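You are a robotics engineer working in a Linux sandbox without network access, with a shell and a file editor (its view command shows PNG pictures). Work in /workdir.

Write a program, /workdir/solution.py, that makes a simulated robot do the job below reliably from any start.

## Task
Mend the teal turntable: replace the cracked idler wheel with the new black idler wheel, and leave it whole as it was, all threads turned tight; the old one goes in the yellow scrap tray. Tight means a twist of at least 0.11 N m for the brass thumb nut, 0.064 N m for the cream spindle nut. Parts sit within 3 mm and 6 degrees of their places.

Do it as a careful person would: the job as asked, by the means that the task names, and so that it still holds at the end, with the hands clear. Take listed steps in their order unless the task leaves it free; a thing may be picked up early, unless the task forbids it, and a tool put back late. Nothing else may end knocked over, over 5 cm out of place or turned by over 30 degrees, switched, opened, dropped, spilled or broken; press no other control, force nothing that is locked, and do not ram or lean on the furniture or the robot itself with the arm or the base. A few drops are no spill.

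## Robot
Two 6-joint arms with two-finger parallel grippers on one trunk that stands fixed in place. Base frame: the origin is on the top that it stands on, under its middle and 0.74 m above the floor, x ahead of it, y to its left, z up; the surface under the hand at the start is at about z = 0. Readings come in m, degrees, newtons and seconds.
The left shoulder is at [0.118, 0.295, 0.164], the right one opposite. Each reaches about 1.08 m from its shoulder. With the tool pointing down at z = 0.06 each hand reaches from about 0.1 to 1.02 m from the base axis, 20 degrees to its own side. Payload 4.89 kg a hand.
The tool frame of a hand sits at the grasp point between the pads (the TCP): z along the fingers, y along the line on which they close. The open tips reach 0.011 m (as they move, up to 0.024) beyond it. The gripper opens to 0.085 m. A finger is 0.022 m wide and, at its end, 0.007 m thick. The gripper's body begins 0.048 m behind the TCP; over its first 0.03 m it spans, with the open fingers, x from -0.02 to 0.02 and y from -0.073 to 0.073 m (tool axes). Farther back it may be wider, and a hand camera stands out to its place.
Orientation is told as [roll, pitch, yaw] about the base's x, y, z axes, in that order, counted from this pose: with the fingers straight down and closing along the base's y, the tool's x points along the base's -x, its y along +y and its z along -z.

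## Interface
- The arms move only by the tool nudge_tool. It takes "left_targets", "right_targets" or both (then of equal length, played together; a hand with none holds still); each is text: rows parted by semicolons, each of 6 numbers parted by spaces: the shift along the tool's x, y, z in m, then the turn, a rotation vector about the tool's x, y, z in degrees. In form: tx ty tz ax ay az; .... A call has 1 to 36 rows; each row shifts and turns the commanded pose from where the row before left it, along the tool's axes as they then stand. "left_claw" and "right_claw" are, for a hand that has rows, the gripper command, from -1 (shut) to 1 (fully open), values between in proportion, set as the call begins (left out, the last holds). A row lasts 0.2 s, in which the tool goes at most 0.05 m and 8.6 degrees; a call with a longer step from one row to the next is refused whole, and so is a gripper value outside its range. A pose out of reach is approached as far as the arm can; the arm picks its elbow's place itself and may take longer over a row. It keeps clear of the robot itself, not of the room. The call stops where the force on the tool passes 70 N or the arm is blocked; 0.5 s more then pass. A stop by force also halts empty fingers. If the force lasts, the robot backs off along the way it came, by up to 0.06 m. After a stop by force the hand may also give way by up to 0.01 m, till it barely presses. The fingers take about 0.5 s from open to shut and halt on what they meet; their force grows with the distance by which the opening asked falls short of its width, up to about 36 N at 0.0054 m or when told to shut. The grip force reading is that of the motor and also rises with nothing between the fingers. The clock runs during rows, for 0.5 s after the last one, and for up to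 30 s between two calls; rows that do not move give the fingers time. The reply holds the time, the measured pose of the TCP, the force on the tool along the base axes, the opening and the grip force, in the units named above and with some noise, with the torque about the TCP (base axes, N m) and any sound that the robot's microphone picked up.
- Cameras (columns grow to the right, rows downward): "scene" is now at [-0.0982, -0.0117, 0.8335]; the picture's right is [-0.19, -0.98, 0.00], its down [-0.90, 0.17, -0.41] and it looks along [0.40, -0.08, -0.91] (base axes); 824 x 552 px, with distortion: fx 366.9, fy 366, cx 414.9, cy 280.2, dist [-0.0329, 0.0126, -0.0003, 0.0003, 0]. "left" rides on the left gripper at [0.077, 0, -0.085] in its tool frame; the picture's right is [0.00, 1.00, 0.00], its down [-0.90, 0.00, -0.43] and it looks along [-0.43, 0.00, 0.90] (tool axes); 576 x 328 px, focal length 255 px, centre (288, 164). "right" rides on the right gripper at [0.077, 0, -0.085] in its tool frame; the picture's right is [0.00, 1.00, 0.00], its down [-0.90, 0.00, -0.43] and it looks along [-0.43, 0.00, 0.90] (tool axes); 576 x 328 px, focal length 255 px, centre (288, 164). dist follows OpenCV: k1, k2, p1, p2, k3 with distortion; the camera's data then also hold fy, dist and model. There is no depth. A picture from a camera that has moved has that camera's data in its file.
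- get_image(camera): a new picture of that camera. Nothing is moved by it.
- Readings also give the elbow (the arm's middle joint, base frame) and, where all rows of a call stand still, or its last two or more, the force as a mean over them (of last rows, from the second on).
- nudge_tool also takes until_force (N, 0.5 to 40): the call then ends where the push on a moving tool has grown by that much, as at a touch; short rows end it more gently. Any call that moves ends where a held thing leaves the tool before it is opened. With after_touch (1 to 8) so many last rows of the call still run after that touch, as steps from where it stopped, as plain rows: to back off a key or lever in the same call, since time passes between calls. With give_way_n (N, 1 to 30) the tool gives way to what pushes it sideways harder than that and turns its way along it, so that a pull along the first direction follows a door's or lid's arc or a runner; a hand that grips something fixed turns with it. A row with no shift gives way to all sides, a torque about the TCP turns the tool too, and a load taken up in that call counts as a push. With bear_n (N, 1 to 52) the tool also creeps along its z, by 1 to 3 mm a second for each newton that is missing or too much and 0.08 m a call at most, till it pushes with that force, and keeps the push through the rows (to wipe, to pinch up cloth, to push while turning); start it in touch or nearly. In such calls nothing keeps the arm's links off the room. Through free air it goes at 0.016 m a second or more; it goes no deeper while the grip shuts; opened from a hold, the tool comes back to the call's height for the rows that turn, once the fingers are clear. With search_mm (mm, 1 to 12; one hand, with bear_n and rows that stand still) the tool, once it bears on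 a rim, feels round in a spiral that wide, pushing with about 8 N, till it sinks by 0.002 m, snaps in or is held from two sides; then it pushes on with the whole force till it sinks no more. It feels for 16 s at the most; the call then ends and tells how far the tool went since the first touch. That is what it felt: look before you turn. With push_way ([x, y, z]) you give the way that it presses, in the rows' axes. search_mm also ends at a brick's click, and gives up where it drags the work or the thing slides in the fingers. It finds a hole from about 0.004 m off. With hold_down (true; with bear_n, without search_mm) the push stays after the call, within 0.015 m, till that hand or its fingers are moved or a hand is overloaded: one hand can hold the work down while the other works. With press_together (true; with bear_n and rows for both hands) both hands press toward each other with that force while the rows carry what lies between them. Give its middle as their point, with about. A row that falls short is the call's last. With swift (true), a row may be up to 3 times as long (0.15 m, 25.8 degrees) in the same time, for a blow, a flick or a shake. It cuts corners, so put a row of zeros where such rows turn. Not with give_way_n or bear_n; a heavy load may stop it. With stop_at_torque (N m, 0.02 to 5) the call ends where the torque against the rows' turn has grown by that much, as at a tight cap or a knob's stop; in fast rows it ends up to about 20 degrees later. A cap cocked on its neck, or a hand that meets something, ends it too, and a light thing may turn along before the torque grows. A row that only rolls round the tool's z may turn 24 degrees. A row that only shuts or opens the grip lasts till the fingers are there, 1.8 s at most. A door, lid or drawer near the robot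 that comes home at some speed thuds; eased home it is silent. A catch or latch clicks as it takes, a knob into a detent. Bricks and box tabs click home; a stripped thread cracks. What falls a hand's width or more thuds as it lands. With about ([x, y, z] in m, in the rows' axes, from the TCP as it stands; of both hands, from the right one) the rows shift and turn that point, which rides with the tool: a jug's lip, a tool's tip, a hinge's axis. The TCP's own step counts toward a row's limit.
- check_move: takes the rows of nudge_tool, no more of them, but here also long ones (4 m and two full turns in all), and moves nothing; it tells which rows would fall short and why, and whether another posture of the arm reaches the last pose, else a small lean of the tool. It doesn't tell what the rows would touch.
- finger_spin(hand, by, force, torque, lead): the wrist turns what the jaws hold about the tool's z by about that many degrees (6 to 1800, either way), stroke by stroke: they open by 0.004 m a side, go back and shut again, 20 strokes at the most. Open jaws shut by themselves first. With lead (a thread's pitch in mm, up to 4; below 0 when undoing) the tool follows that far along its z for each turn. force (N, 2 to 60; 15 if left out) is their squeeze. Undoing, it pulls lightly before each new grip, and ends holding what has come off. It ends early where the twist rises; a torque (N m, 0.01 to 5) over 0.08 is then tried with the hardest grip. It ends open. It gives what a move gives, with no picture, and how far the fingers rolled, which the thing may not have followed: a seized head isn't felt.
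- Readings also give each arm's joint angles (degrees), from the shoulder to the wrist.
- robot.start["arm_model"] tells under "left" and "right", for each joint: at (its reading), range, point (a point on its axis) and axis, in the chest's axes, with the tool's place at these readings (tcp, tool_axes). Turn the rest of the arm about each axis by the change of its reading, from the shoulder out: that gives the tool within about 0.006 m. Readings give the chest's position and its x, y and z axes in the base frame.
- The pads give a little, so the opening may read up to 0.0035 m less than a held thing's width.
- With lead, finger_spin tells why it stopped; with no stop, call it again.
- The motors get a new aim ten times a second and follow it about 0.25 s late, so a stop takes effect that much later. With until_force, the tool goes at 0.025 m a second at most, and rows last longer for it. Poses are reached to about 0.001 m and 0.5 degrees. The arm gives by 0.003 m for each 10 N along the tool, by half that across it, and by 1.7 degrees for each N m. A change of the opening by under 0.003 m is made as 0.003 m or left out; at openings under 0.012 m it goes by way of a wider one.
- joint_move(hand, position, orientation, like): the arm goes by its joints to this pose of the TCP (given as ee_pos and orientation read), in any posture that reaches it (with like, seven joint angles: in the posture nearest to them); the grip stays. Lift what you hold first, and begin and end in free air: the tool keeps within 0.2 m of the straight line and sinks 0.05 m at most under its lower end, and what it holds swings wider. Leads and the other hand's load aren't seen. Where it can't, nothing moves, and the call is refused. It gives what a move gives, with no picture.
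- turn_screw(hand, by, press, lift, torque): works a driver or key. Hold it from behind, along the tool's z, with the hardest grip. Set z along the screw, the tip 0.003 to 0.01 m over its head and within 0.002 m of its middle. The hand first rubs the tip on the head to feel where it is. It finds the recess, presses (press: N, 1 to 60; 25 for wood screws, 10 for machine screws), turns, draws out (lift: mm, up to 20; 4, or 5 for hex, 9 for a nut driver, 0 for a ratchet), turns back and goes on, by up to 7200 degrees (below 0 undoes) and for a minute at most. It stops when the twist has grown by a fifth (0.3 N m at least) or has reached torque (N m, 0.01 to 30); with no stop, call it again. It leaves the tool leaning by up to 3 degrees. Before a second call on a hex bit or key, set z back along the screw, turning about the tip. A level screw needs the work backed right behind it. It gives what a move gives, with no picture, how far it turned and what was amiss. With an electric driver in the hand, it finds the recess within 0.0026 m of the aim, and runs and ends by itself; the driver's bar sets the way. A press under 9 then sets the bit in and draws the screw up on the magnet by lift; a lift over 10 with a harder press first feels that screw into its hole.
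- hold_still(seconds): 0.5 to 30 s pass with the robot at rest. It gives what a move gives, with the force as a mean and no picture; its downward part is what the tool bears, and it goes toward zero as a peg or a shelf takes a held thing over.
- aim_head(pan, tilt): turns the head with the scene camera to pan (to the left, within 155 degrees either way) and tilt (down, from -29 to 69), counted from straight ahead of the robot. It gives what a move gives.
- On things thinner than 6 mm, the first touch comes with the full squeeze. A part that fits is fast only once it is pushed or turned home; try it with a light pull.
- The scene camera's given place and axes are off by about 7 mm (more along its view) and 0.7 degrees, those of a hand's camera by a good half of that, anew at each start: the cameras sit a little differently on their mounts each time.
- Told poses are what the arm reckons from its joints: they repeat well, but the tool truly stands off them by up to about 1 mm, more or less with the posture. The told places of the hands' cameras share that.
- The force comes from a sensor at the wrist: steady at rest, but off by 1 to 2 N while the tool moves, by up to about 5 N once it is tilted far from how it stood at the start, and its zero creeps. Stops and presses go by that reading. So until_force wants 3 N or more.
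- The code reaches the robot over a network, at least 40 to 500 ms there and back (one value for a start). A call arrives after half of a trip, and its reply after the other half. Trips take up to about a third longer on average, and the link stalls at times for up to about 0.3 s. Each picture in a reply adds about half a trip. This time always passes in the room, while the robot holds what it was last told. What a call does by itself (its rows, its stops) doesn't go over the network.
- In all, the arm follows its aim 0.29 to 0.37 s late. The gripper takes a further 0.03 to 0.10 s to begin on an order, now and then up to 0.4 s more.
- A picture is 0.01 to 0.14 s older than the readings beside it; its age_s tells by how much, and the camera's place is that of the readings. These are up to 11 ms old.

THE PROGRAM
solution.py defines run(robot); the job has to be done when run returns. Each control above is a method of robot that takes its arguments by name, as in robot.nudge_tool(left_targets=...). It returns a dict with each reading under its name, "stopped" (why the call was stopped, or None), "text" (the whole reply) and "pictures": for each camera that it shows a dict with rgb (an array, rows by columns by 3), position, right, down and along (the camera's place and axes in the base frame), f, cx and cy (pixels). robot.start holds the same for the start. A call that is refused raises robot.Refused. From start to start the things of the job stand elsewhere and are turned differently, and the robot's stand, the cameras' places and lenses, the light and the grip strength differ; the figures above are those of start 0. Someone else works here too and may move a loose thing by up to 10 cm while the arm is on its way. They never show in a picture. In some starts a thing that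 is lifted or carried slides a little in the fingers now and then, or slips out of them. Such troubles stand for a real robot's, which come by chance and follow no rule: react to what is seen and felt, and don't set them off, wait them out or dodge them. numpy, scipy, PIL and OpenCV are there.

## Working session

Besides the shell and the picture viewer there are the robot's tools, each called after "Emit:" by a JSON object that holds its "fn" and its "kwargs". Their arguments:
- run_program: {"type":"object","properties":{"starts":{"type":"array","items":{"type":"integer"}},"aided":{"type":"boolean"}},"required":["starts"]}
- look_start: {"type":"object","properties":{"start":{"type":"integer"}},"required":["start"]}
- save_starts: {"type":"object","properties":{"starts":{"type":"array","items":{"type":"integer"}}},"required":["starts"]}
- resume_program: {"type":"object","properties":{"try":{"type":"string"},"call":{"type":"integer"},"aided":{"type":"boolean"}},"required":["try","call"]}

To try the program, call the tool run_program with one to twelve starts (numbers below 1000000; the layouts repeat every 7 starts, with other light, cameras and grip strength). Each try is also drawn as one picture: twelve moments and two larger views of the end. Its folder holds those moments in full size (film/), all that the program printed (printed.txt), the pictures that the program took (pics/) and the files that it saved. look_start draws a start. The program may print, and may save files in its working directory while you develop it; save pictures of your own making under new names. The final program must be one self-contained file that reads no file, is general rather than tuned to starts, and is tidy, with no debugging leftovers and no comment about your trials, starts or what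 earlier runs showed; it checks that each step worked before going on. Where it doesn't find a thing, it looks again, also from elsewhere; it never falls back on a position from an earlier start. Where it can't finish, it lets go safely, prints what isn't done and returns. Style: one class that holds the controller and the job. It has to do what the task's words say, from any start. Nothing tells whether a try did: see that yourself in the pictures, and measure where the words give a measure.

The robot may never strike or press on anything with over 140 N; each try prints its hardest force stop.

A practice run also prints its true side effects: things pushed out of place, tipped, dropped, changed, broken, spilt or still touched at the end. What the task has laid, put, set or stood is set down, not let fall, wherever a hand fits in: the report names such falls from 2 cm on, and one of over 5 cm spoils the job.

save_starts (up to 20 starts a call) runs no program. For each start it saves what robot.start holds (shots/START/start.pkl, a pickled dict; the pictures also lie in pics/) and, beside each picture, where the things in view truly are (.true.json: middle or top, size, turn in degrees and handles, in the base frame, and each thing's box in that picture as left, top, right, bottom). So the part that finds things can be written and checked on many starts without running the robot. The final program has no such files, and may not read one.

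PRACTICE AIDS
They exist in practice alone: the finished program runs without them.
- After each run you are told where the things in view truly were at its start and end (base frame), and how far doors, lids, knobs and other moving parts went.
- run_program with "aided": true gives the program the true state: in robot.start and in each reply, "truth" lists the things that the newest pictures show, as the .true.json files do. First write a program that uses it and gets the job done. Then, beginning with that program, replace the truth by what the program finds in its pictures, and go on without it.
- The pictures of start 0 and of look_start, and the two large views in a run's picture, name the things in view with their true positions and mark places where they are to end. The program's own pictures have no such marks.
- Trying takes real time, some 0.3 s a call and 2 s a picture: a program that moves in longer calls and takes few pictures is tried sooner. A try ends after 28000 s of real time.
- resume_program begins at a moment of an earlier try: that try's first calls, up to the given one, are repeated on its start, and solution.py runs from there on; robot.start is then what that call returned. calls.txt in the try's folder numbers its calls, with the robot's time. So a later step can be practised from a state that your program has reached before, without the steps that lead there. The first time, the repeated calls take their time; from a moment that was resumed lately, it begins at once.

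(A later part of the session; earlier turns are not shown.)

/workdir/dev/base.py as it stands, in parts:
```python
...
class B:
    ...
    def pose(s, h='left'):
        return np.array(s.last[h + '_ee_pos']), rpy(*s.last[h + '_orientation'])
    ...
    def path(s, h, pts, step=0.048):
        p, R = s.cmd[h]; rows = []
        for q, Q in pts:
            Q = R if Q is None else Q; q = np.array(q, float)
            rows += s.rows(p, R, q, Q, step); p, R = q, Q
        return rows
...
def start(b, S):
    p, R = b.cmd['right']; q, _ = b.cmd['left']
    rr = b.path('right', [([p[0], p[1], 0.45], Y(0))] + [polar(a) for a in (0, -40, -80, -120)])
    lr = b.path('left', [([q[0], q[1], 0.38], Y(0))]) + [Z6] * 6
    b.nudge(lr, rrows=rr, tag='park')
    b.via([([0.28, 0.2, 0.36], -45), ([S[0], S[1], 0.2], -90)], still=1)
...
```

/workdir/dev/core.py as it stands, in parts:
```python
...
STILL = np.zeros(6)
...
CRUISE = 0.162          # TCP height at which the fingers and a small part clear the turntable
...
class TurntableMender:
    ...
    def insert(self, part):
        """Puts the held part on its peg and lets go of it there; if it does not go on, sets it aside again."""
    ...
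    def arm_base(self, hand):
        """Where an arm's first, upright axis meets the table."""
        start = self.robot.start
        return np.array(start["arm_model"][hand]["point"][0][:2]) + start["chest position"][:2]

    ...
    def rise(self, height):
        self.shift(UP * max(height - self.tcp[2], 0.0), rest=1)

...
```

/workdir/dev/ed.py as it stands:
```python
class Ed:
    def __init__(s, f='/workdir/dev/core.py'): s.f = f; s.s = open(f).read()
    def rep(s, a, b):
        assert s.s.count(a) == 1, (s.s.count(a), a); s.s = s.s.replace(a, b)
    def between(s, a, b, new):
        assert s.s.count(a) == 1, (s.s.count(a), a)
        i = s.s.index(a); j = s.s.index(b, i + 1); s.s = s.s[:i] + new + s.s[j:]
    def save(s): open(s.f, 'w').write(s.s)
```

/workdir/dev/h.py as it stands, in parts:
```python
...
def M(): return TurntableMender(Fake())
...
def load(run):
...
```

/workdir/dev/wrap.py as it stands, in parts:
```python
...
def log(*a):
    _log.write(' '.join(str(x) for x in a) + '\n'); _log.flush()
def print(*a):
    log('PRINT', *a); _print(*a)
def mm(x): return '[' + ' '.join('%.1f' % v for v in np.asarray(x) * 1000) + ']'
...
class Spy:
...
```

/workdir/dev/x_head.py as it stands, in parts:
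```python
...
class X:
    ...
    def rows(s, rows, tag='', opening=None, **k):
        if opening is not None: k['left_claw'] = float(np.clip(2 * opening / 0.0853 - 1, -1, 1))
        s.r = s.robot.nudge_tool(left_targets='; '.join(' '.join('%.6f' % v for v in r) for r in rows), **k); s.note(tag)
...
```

View /workdir/v/a.png

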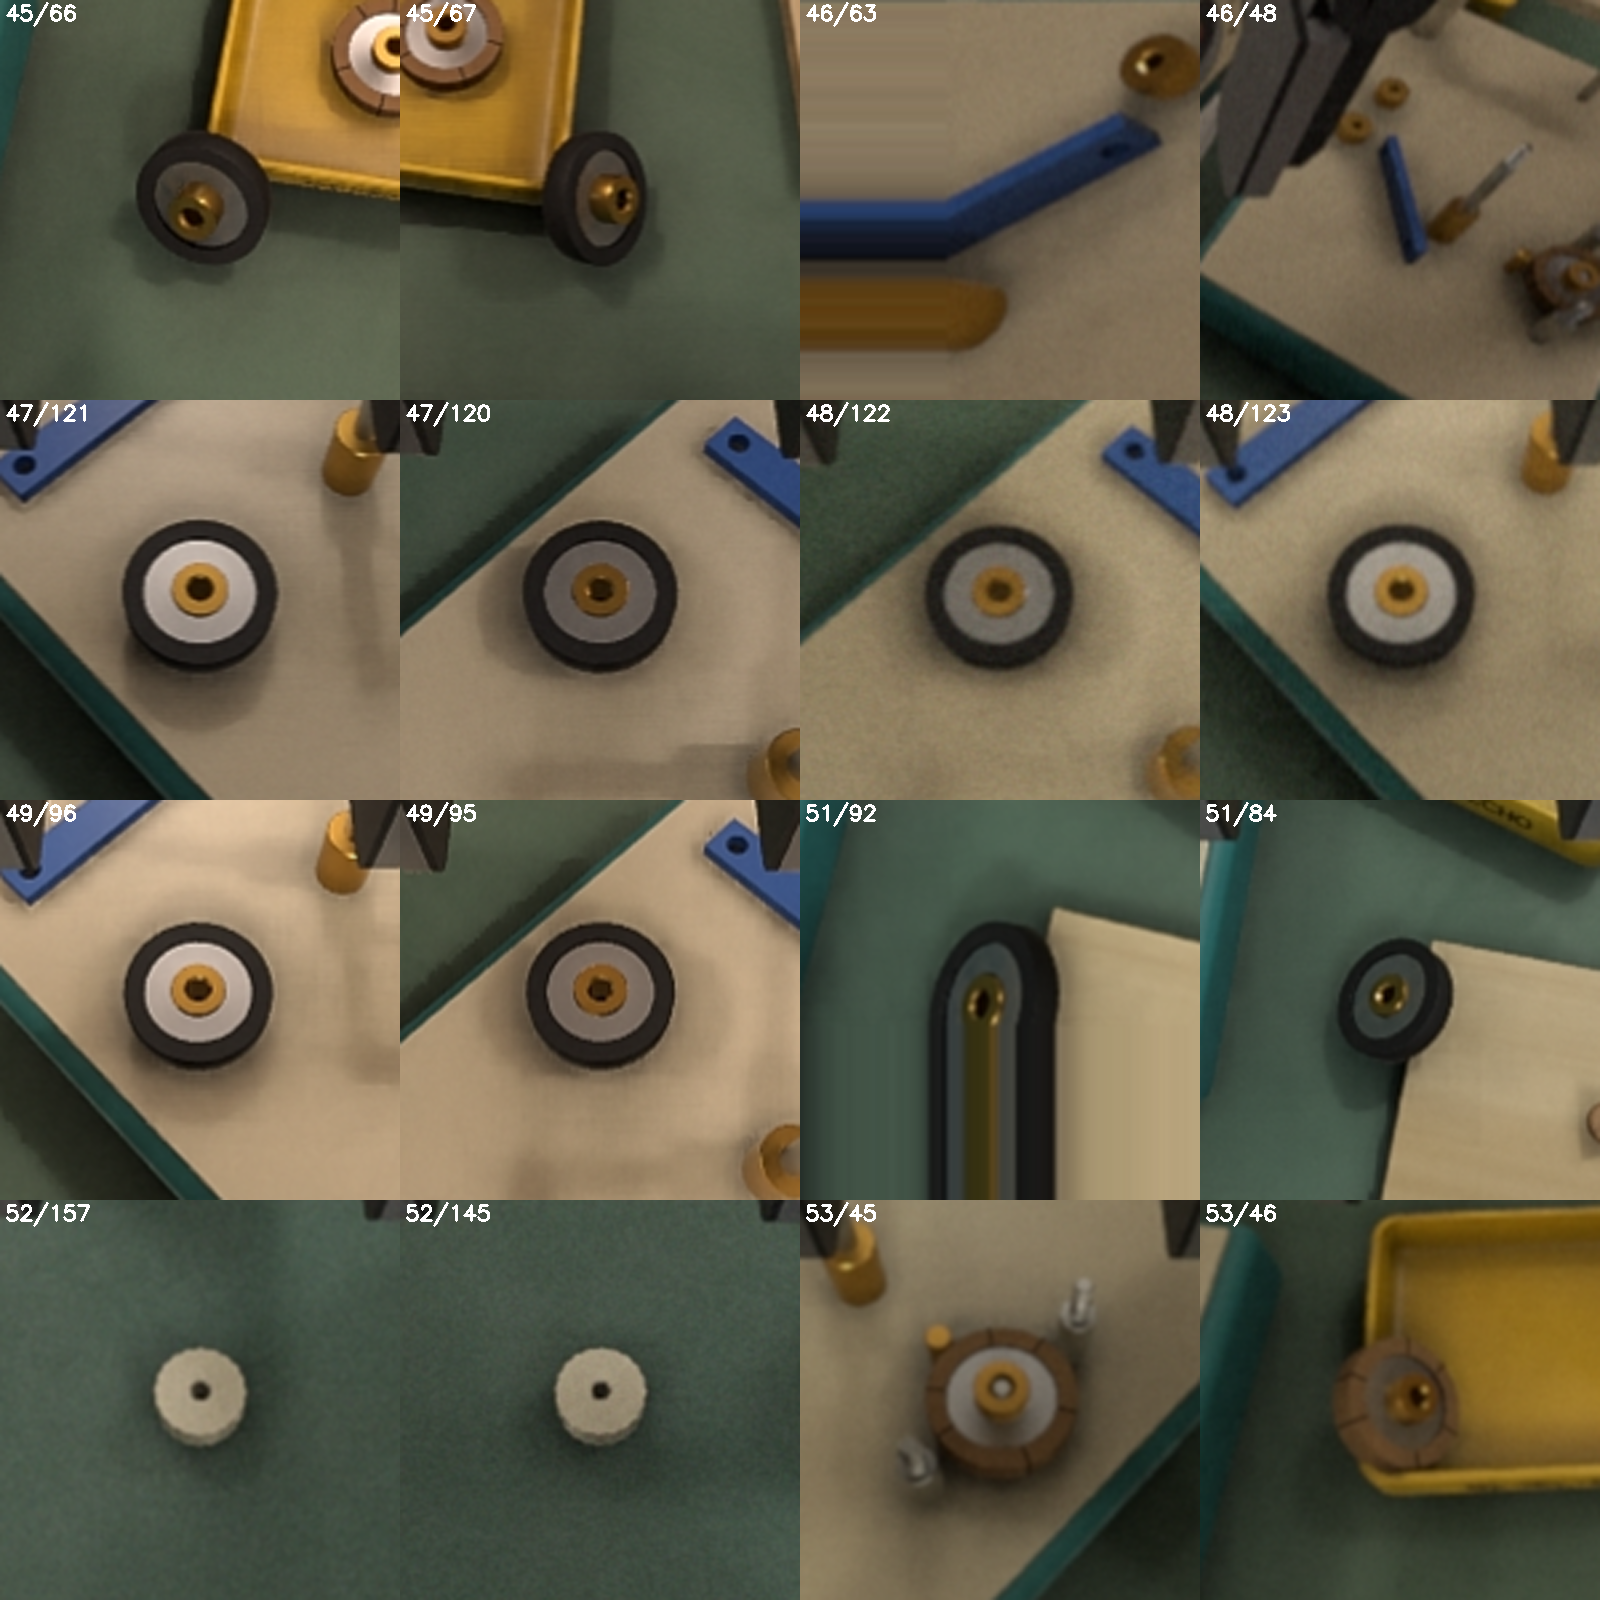

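```bash
cd /workdir; cat > /tmp/a.py <<'E'
import glob,re
n=0
for d in sorted(glob.glob('/workdir/runs/0*_start*')):
    r=int(d.split('/')[-1][:3])
    if r<10: continue
    try: L=open(d+'/log.txt').read().split('\n')
    except: continue
    tg=0; step=''; inj=False; n+=1; last=''
    for l in L:
        if l.startswith('==='): step=l[4:30].split('(')[0]
        m=re.match(r'(\d+) t(\d+) (\S+) \[(.*?)\]',l)
        if m:
            t=int(m[2]); last=l
            if m[3].startswith('lift<'): tg=t
        if 'DROP' in l or 'FAULT drop' in l: inj=True
        if 'slipped' in l:
            if not inj: print(d.split('/')[-1],step,'t',t,'since lift',t-tg,last.split()[2][:30],re.search(r'\[.*?\]',last)[0],last.split(' o')[-1][:40] if 'stopped' in last else '', re.findall(r'stopped in row \d+',last))
            inj=False
print(n)
E
python3 /tmp/a.py; grep -n "70 N\|passed 70\|force on the tool pass" runs/020_start49/log.txt | head; awk '/PRINT DROP/{f=1} f' runs/020_start49/log.txt | cut -c1-220 | head -48
```

```text
010_start1 OFF platter  t 206 since lift 0 lift<take_off<take_off [194.8 41.7 159.4] ne ['stopped in row 9']
011_start0 ON brass thumb nut  t 624 since lift 0 lift<put_on<put_on [143.0 81.7 162.4] ne ['stopped in row 3']
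014_start16 OFF platter  t 234 since lift 1 rise<lift<take [203.2 51.5 215.4] 0.0 31 stopped in row 2 (left hand): the ['stopped in row 2']
015_start25 OFF platter  t 228 since lift 1 rise<lift<take [199.7 74.9 215.5] 0.0 28 stopped in row 2 (left hand): the ['stopped in row 2']
016_start42 ON brass thumb nut  t 730 since lift 2 rise<rise<lift [271.2 24.7 161.7] 0.0 27 heard: thud stopped in row 3 (lef ['stopped in row 3']
019_start502 OFF platter  t 194 since lift 0 lift<take<take_off [200.8 93.3 176.5] 0.0 24 stopped in row 20 (left hand): th ['stopped in row 20']
019_start510 ON blue keeper bar  t 577 since lift 6 travel<two_views<locate_seat [140.1 105.7 162.2] 0.0 31 stopped in row 6 (left hand): the ['stopped in row 6']
019_start515 OFF platter  t 211 since lift 5 travel<park<take_off [338.4 463.7 214.1] 0.0 27 heard: thud stopped in row 11 (le ['stopped in row 11']
019_start518 OFF brass thumb nut  t 304 since lift 6 set_down<park<take_off [271.3 24.2 143.8] 0.0 27 stopped in row 5 (left hand): the ['stopped in row 5']
020_start44 OFF blue keeper bar  t 567 since lift 1 rise<lift<take [135.5 57.7 161.9] 0.0 33 stopped in row 2 (left hand): the ['stopped in row 2']
020_start45 OFF platter  t 208 since lift 1 rise<lift<take [186.0 113.9 215.0] 0.0 33 stopped in row 2 (left hand): the ['stopped in row 2']
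020_start49 OFF platter  t 187 since lift 0 lift<take<take [213.5 104.9 136.7] 5.8 29 stopped in row 8 (left hand): the ['stopped in row 8']
020_start50 ON brass thumb nut  t 858 since lift 2 travel<two_views<locate_seat [264.2 5.8 161.3] 0.0 33 heard: thud stopped in row 2 (lef ['stopped in row 2']
020_start51 OFF platter  t 226 since lift 0 lift<take<take [202.7 52.4 155.0] 0.0 35 stopped in row 13 (left hand): th ['stopped in row 13']
67
136:95 t188 rise<recover<take_off [212.4 105.7 148.3] 0.0 0.2 -96.0 j-54 F -0.2 0.1 0.2 T 0.01 o0.0 25 stops so far: 1, the hardest at 70 N stopped in row 2 (left hand): the force on the tool passed its limit a
137:96 t190 travel<locate<locate [213.3 104.7 161.5] 0.0 0.1 -6.5 j35 F -0.4 0.6 -0.3 T 0.01 o57.6 0 stops so far: 1, the hardest at 70 N
141:98 t192 travel<two_views<locate [212.8 106.3 162.3] -0.1 0.1 -96.1 j-55 F -0.1 0.0 0.1 T 0.01 o57.6 0 stops so far: 1, the hardest at 70 N
146:100 t194 travel<straddle<take [212.7 106.2 162.3] -0.1 0.1 -96.5 j-55 F -0.1 0.1 0.4 T 0.01 o35.5 0 stops so far: 1, the hardest at 70 N
147:101 t195 approach<straddle<take [212.2 106.0 139.2] -0.1 0.1 -96.5 j-55 F -0.4 0.1 0.2 T 0.0 o35.5 0 stops so far: 1, the hardest at 70 N
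148:102 t197 approach<straddle<take [212.5 106.1 136.1] 0.0 -0.4 -96.5 j-55 F -0.5 0.1 0.5 T 0.01 o35.5 0 stops so far: 1, the hardest at 70 N
149:103 t198 straddle<take<take [212.6 106.1 119.3] 0.0 -0.4 -96.5 j-55 F -0.5 0.3 0.7 T 0.02 o35.5 0 stops so far: 1, the hardest at 70 N
150:104 t200 grip<take<take [212.3 106.2 119.3] -0.1 -0.4 -96.5 j-55 F -1.4 0.6 1.1 T 0.03 o24.0 31 stops so far: 1, the hardest at 70 N
151:105 t205 lift<take<take [212.4 107.1 177.5] 0.0 -0.4 -96.5 j-55 F -0.1 0.0 -3.7 T 0.02 o24.0 31 stops so far: 1, the hardest at 70 N
152:106 t206 rise<lift<take [212.2 107.2 214.9] 0.0 -0.4 -96.5 j-55 F -0.3 0.4 -4.4 T -0.01 o24.0 30 stops so far: 1, the hardest at 70 N
PRINT DROP black idler wheel [37.2 -232.5 139.9]
276 t527 travel<two_views<locate_seat [145.7 112.9 161.0] -0.2 0.1 39.2 j89 F 0.3 -0.2 0.3 T -0.03 o47.7 0 heard: thud stops so far: 1, the hardest at 70 N
PRINT Trying again: the black idler wheel slipped out of the fingers.
277 t528 rise<recover<put_on [145.4 113.0 162.9] -0.2 0.0 39.1 j89 F 0.0 0.1 0.0 T -0.02 o47.7 0 stops so far: 1, the hardest at 70 N
278 t529 travel<locate<locate [146.6 112.8 161.7] -0.2 0.0 39.1 j88 F -0.2 0.2 0.3 T 0.01 o57.6 0 stops so far: 1, the hardest at 70 N
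279  pic 51 locate<locate<put_on
     spot black idler wheel 0.012 []
     spot black idler wheel 0.1377 []
280 t532 travel<locate<locate [146.3 114.1 161.7] 0.1 0.4 -50.8 j-1 F 0.1 0.2 0.2 T -0.02 o57.6 0 stops so far: 1, the hardest at 70 N
281  pic 52 locate<locate<put_on
     spot black idler wheel 0.012 []
     spot black idler wheel 0.1377 []
282 t536 travel<locate<locate [146.1 113.0 250.3] -0.1 -0.1 59.8 j110 F 0.0 0.3 -0.3 T 0.0 o57.6 0 stops so far: 1, the hardest at 70 N
283  pic 53 locate<locate<put_on
     spot black idler wheel 0.012 []
     spot black idler wheel 0.2125 []
284  pic 54 places_to_look<locate<locate
     spot black idler wheel 0.5 ['[-26.9 -219.0 25.8]', '[696.2 -137.2 13.1]']
285 t545 travel<locate<locate [-25.6 -219.8 250.5] -0.1 -0.2 -89.9 j-4 F 0.3 0.3 0.0 T 0.0 o57.6 0 stops so far: 1, the hardest at 70 N
286  pic 55 locate<locate<put_on
     spot black idler wheel 0.012 ['[-31.9 -220.4 17.1]']
287 t548 travel<two_views<locate [-31.6 -220.1 161.9] 0.0 -0.2 0.0 j86 F -0.1 0.5 0.3 T 0.01 o57.6 0 stops so far: 1, the hardest at 70 N
288  pic 56 two_views<locate<locate
289 t550 travel<two_views<locate [-32.2 -220.8 161.9] -0.2 0.1 -89.9 j-4 F 0.1 -0.2 -0.1 T 0.01 o57.6 0 stops so far: 1, the hardest at 70 N
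290  pic 57 two_views<locate<locate
     fit measure<locate<locate [-32.5 -223.1 7.2] moved [-0.6 -2.6 -9.9] [0.] q0.83 
     fit measure<locate<locate [-31.7 -223.7 0.0] moved [0.8 -0.6 0.0] [0.] q0.41 
     LOCATED black idler wheel [-32.5 -223.1 7.2]   [([-0.032, -0.223], [-0.003, 0.021], 172), ([0.229, -0.192], [0.004, 0.02], 0)]
291 t551 travel<straddle<take [-32.2 -223.0 162.6] -0.2 0.1 -89.8 j-4 F 0.0 0.1 0.3 T 0.01 o52.8 0 stops so far: 1, the hardest at 70 N
292 t556 approach<straddle<take [-32.1 -222.6 52.1] -0.2 0.1 -89.8 j-4 F -0.1 0.2 0.2 T 0.0 o52.8 0 stops so far: 1, the hardest at 70 N
293 t558 approach<straddle<take [-33.0 -223.4 47.9] 0.2 -0.3 -90.2 j-4 F 0.0 0.3 0.3 T 0.02 o52.8 0 stops so far: 1, the hardest at 70 N
294 t559 approach<straddle<take [-32.2 -223.4 48.1] 0.2 0.3 -90.2 j-4 F 0.1 0.2 0.1 T 0.01 o52.8 0 stops so far: 1, the hardest at 70 N
295 t560 approach<straddle<take [-32.3 -222.4 48.5] -0.1 -0.3 -89.9 j-4 F -0.2 0.3 0.3 T 0.02 o52.8 0 stops so far: 1, the hardest at 70 N
296 t562 approach<straddle<take [-33.0 -223.2 47.9] -0.2 0.2 -89.9 j-4 F 0.1 0.4 0.1 T 0.02 o52.8 0 stops so far: 1, the hardest at 70 N
297 t564 straddle<take<take [-32.8 -223.5 30.3] -0.2 0.2 -89.9 j-4 F -0.1 0.4 0.2 T 0.01 o52.8 0 stops so far: 1, the hardest at 70 N
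298 t566 grip<take<take [-32.7 -223.5 30.7] 0.1 0.1 -89.8 j-4 F -0.1 0.9 2.6 T 0.03 o44.8 30 stops so far: 1, the hardest at 70 N
299 t567 lift<take<take [-32.8 -223.1 41.7] -0.1 0.1 -89.8 j-4 F 0.0 0.6 0.2 T -0.02 o44.8 30 stops so far: 1, the hardest at 70 N
300 t569 rise<lift<take [-32.8 -223.5 162.8] -0.1 0.2 -89.8 j-4 F 0.1 0.5 -0.4 T -0.01 o44.8 30 stops so far: 1, the hardest at 70 N
301 t572 travel<two_views<locate_seat [146.2 112.5 161.2] 0.2 -0.2 39.1 j89 F 0.2 -0.6 -0.1 T 0.01 o44.8 31 stops so far: 1, the hardest at 70 N
302  pic 58 two_views<locate_seat<lower_home
303 t574 travel<two_views<locate_seat [145.9 114.0 162.3] -0.2 0.0 -50.6 j-1 F 0.3 -0.1 -0.3 T -0.01 o44.8 31 stops so far: 1, the hardest at 70 N
304  pic 59 two_views<locate_seat<lower_home
     fit locate_seat<lower_home<insert [212.3 106.5 0.0] moved [-0.1 -0.1 0.1] [-95.9] q0.90 
305  pic 60 check_hold<lower_home<insert
     fit check_hold<lower_home<insert [145.9 114.3 137.5] moved [0.3 -0.0 -1.3] [-50.6] q0.49 
306 t578 approach<lower_home<insert [146.3 113.5 99.5] -0.2 -0.1 -51.0 j-2 F 0.2 0.1 0.4 T 0.02 o44.8 31 stops so far: 1, the hardest at 70 N
307 t579 approach<lower_home<insert [146.1 112.6 97.0] 0.2 -0.2 -50.5 j-1 F 0.0 0.5 0.3 T 0.01 o44.8 31 stops so far: 1, the hardest at 70 N
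308 t581 approach<lower_home<insert [146.0 113.8 96.7] -0.4 0.1 -51.1 j-2 F -0.5 0.2 2.1 T 0.0 o44.8 31 stops so far: 1, the hardest at 70 N
```

```bash
cd /workdir; cat > /tmp/a.py <<'E'
import sys; sys.path.insert(0,'/workdir/dev')
from h import *
S=load('020_start44'); last=None
for i,s in enumerate(S):
    t=[t for t in s['truth'] if 'leaflet' in t['name']]
    if t and (t[0]['centre'],t[0]['yaw'])!=last:
        last=(t[0]['centre'],t[0]['yaw']); print(i,s['n'],s['tag'],last,t[0].get('size'),np.round(s['read']['left_ee_pos'],3),s['read']['left_orientation'], 'prev seen', prev if 'prev' in dir() else None)
    if t: prev=(i,s['n'])
E
python3 /tmp/a.py; grep -n "DROP\|slipped" runs/020_start44/log.txt | cut -c1-100; sed -n 130,137p runs/020_start49/log.txt | cut -c1-330
```

```text
2 6 calibrate<get_ready ([0.447, 0.028, 0.133], -87.0) [0.42, 0.193, 0.265] [0.201 0.049 0.239] [0.0, 0.0, 0.0] prev seen None
102 530 two_views<locate_seat<put_on ([0.495, 0.011, 0.133], -100.0) [0.42, 0.193, 0.265] [0.202 0.053 0.162] [-0.1, 0.1, -4.7] prev seen (99, 514)
73:PRINT DROP cream spindle nut [203.6 53.0 135.1]
75:PRINT Trying again: the cream spindle nut slipped out of the fingers.
333:PRINT Trying again: the blue keeper bar slipped out of the fingers.
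514:PRINT DROP brass thumb nut [264.2 -24.6 136.6]
516:PRINT Trying again: the brass thumb nut slipped out of the fingers.
710:PRINT DROP platter [289.2 259.1 145.6]
712:PRINT Trying again: the platter slipped out of the fingers.
90 t180 approach<straddle<take [214.8 105.3 139.2] 0.1 -0.3 -96.5 j-55 F -0.6 0.5 0.6 T 0.01 o35.8 0
91 t181 approach<straddle<take [214.3 105.1 135.9] 0.0 0.2 -96.0 j-54 F -0.6 0.3 0.4 T 0.02 o35.8 0
92 t183 straddle<take<take [214.2 105.2 120.0] 0.0 0.2 -96.0 j-54 F 0.1 0.1 0.8 T 0.01 o35.8 0
93 t184 grip<take<take [214.0 105.3 119.9] -0.1 0.2 -96.0 j-54 F -1.2 0.3 0.7 T 0.02 o24.0 31
94 t187 lift<take<take [213.5 104.9 136.7] -0.1 0.2 -96.0 j-54 F -1.6 1.0 -0.4 T -0.03 o5.8 29 stopped in row 8 (left hand): the held thing left the tool; the comman
PRINT Trying again: the platter slipped out of the fingers.
95 t188 rise<recover<take_off [212.4 105.7 148.3] 0.0 0.2 -96.0 j-54 F -0.2 0.1 0.2 T 0.01 o0.0 25 stops so far: 1, the hardest at 70 N stopped in row 2 (left hand): the force on the tool passed its limit a
96 t190 travel<locate<locate [213.3 104.7 161.5] 0.0 0.1 -6.5 j35 F -0.4 0.6 -0.3 T 0.01 o57.6 0 stops so far: 1, the hardest at 70 N
```

```bash
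cd /workdir; awk '$1>=512 && $1<=531 && $1 ~ /^[0-9]+$/' runs/020_start44/log.txt | cut -c1-200; grep -n "truly, at the" -r runs/019_start510/printed.txt | head -2; cat > /tmp/a.py <<'E'
import sys; sys.path.insert(0,'/workdir/dev')
from h import *
import glob
for d in sorted(glob.glob('/workdir/runs/01[46]_*')+glob.glob('/workdir/runs/020_*')):
    S=load(d.split('/')[-1]); last={}
    for i,s in enumerate(S):
        for t in s['truth']:
            if any(k in t['name'] for k in ('leaflet','bead','board','flannel','scrap tray','teal')) and 'centre' in t:
                k=t['name']; c=np.array(t['centre'])
                if k in last and np.linalg.norm(c-last[k][0])>0.004: print(d.split('/')[-1],k,last[k],'->',c,s['n'],s['tag'])
                last[k]=(c,s['n'])
E
python3 /tmp/a.py
```

```text
512  pic 98 two_views<locate_seat<put_on
513 t1120 travel<two_views<locate_seat [201.3 53.0 161.5] -0.1 0.4 -94.6 j-46 F -0.1 0.9 0.3 T -0.01 o57.6 0
514  pic 99 two_views<locate_seat<put_on
515 t1125 travel<locate<locate [347.3 538.8 160.2] -0.3 0.0 -0.1 j-48 F -0.1 0.3 0.4 T -0.03 o57.6 0
516  pic 100 locate<locate<put_on
517 t1127 travel<two_views<locate [346.3 540.0 162.2] 0.1 0.2 -89.9 j-138 F 0.0 0.1 -0.2 T -0.03 o57.6 0
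518  pic 101 two_views<locate<locate
519 t1129 travel<straddle<take [347.4 538.8 162.1] 0.1 0.2 -89.9 j-138 F -0.1 0.5 -0.1 T -0.02 o35.7 0
520 t1133 approach<straddle<take [346.9 538.1 86.9] 0.1 0.1 -89.9 j-138 F -0.1 0.9 0.6 T 0.0 o35.7 0
521 t1135 approach<straddle<take [346.7 539.5 83.7] 0.0 -0.3 -90.4 j-139 F -0.1 0.4 0.6 T -0.03 o35.7 0
522 t1136 straddle<take<take [347.0 539.7 67.8] 0.0 -0.4 -90.4 j-139 F 0.0 0.6 0.6 T 0.02 o35.7 0
523 t1138 grip<take<take [346.9 539.6 68.0] 0.0 -0.4 -90.4 j-139 F -0.4 0.1 1.3 T 0.02 o24.0 42
524 t1140 lift<take<take [346.8 539.6 80.1] 0.0 -0.3 -90.4 j-139 F -0.1 0.7 -4.1 T -0.01 o24.0 42
525 t1142 rise<lift<take [346.8 540.5 214.9] -0.1 -0.4 -90.4 j-139 F -0.1 0.6 -4.4 T 0.0 o24.0 42
526 t1144 travel<lower_home<insert [289.3 258.6 213.6] -0.1 0.2 -92.7 j-86 F 0.0 1.1 -3.8 T 0.0 o24.0 41
527 t1146 travel<lower_home<insert [203.1 52.4 213.6] 0.1 0.4 -94.2 j-45 F 0.2 0.7 0.2 T 0.0 o27.6 0
528 t1148 rise<recover<put_on [203.4 52.6 213.7] 0.1 0.3 -94.1 j-45 F 0.2 0.8 0.2 T 0.0 o27.6 0
529 t1150 travel<two_views<locate_seat [201.6 53.0 161.7] -0.1 0.1 -4.7 j44 F -0.1 0.7 0.3 T 0.02 o57.6 0
530  pic 102 two_views<locate_seat<put_on
531 t1153 travel<two_views<locate_seat [201.7 53.0 161.6] -0.2 0.1 -94.6 j-46 F 0.1 0.5 0.7 T 0.0 o57.6 0
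016_start36 teal turntable (array([0.194, 0.004, 0.062]), 126) -> [0.209 0.002 0.062] 137 two_views<locate_seat<locate_seat
016_start38 teal turntable (array([0.184, 0.076, 0.062]), 305) -> [0.19  0.076 0.062] 312 check_hold<check_hold<lower_home
016_start38 teal turntable (array([0.19 , 0.076, 0.062]), 667) -> [0.168 0.09  0.062] 674 check_hold<check_hold<lower_home
016_start43 teal turntable (array([0.193, 0.005, 0.062]), 587) -> [ 0.211 -0.02   0.062] 594 check_hold<check_hold<lower_home
020_start44 turntable leaflet (array([0.447, 0.028, 0.133]), 514) -> [0.495 0.011 0.133] 530 two_views<locate_seat<put_on
```

```bash
cd /workdir/dev; cat > /tmp/e.py <<'E'
import sys; sys.path.insert(0,'/workdir/dev')
from ed import Ed
e=Ed()
e.rep('''        try:
            self.rise(self.held.cruise if self.held else CRUISE)
        except self.Mishap as further:''','''        try:
            if not self.held:
                self.loosen()
            self.rise(self.held.cruise if self.held else CRUISE)
        except self.Mishap as further:''')
e.rep('''        self.held = None
        self.play([STILL] * 2, opening=self.reading["left_opening"] + 0.009)
        self.rise(0.3)
''','''        self.loosen()
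        self.rise(0.3)

    def loosen(self):
        """Opens the fingers off whatever they may have shut on."""
        self.held = None
        if self.reading["left_grip_force"] > 4:
            self.play([STILL] * 2, opening=max(self.reading["left_opening"] + 0.009, 0.02))
''')
e.save()
E
python3 /tmp/e.py; cat > drops.py <<'E'

class Dropper(Dev):
    def setup(s):
        s.rng = np.random.default_rng(int(abs(s.robot.start['pictures']['scene']['position'][0]) * 1e7 + s.robot.start['left_ee_pos'][0] * 1e9 + SEED) % 1000003)
        s.drops = 0; s.left = None
        s.kinds = ('platter',) if s.rng.random() < PLATTER_SHARE else KINDS
    def lift(s, part):
        s.left = None
        if s.mishaps == 0 and part.name in s.kinds and not getattr(s, 'once', None) == (part, part.fitted):
            s.left = int(s.rng.integers(3, 7) if part is s.platter and part.fitted else s.rng.integers(9, 17) if part is s.platter else s.rng.integers(1, 9))
        super().lift(part)
    def play(s, rows, opening=None, hand='left', **k):
        if s.held and s.left is not None and not k:
            if s.left < len(rows):
                n = s.left; s.left = None; s.drops += 1; part = s.held
                if n: super().play(rows[:n])
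                log('PRINT DROP', part.name, mm(part.pose[:3]))
                return super().play(rows[n:], part.width + 0.004)
            s.left -= len(rows)
        return super().play(rows, opening, hand, **k)
    def release(s, part):
        s.left = None; super().release(part)
    def take_off(s, part):
        if s.kinds == ('platter',) and part is s.thumb_nuts[0] and SHORT: raise RuntimeError('short run')
        super().take_off(part)
def run(robot):
    spy = Spy(robot); m = spy.m = Dropper(spy); m.setup()
    try: m.run()
    except Exception: print(traceback.format_exc())
    pickle.dump(spy.shots, open('shots.pkl', 'wb'))
E
(cat core.py wrap.py drops.py; echo "SEED=1; PLATTER_SHARE=0.4; SHORT=True; KINDS=('brass thumb nut','blue keeper bar')") > ../solution.py; python3 -c "
import sys; sys.path.insert(0,'/workdir/dev')
from h import *
m=M(); print(m.arm_base('left'))"
```

```text
[0.06   0.4199]
```

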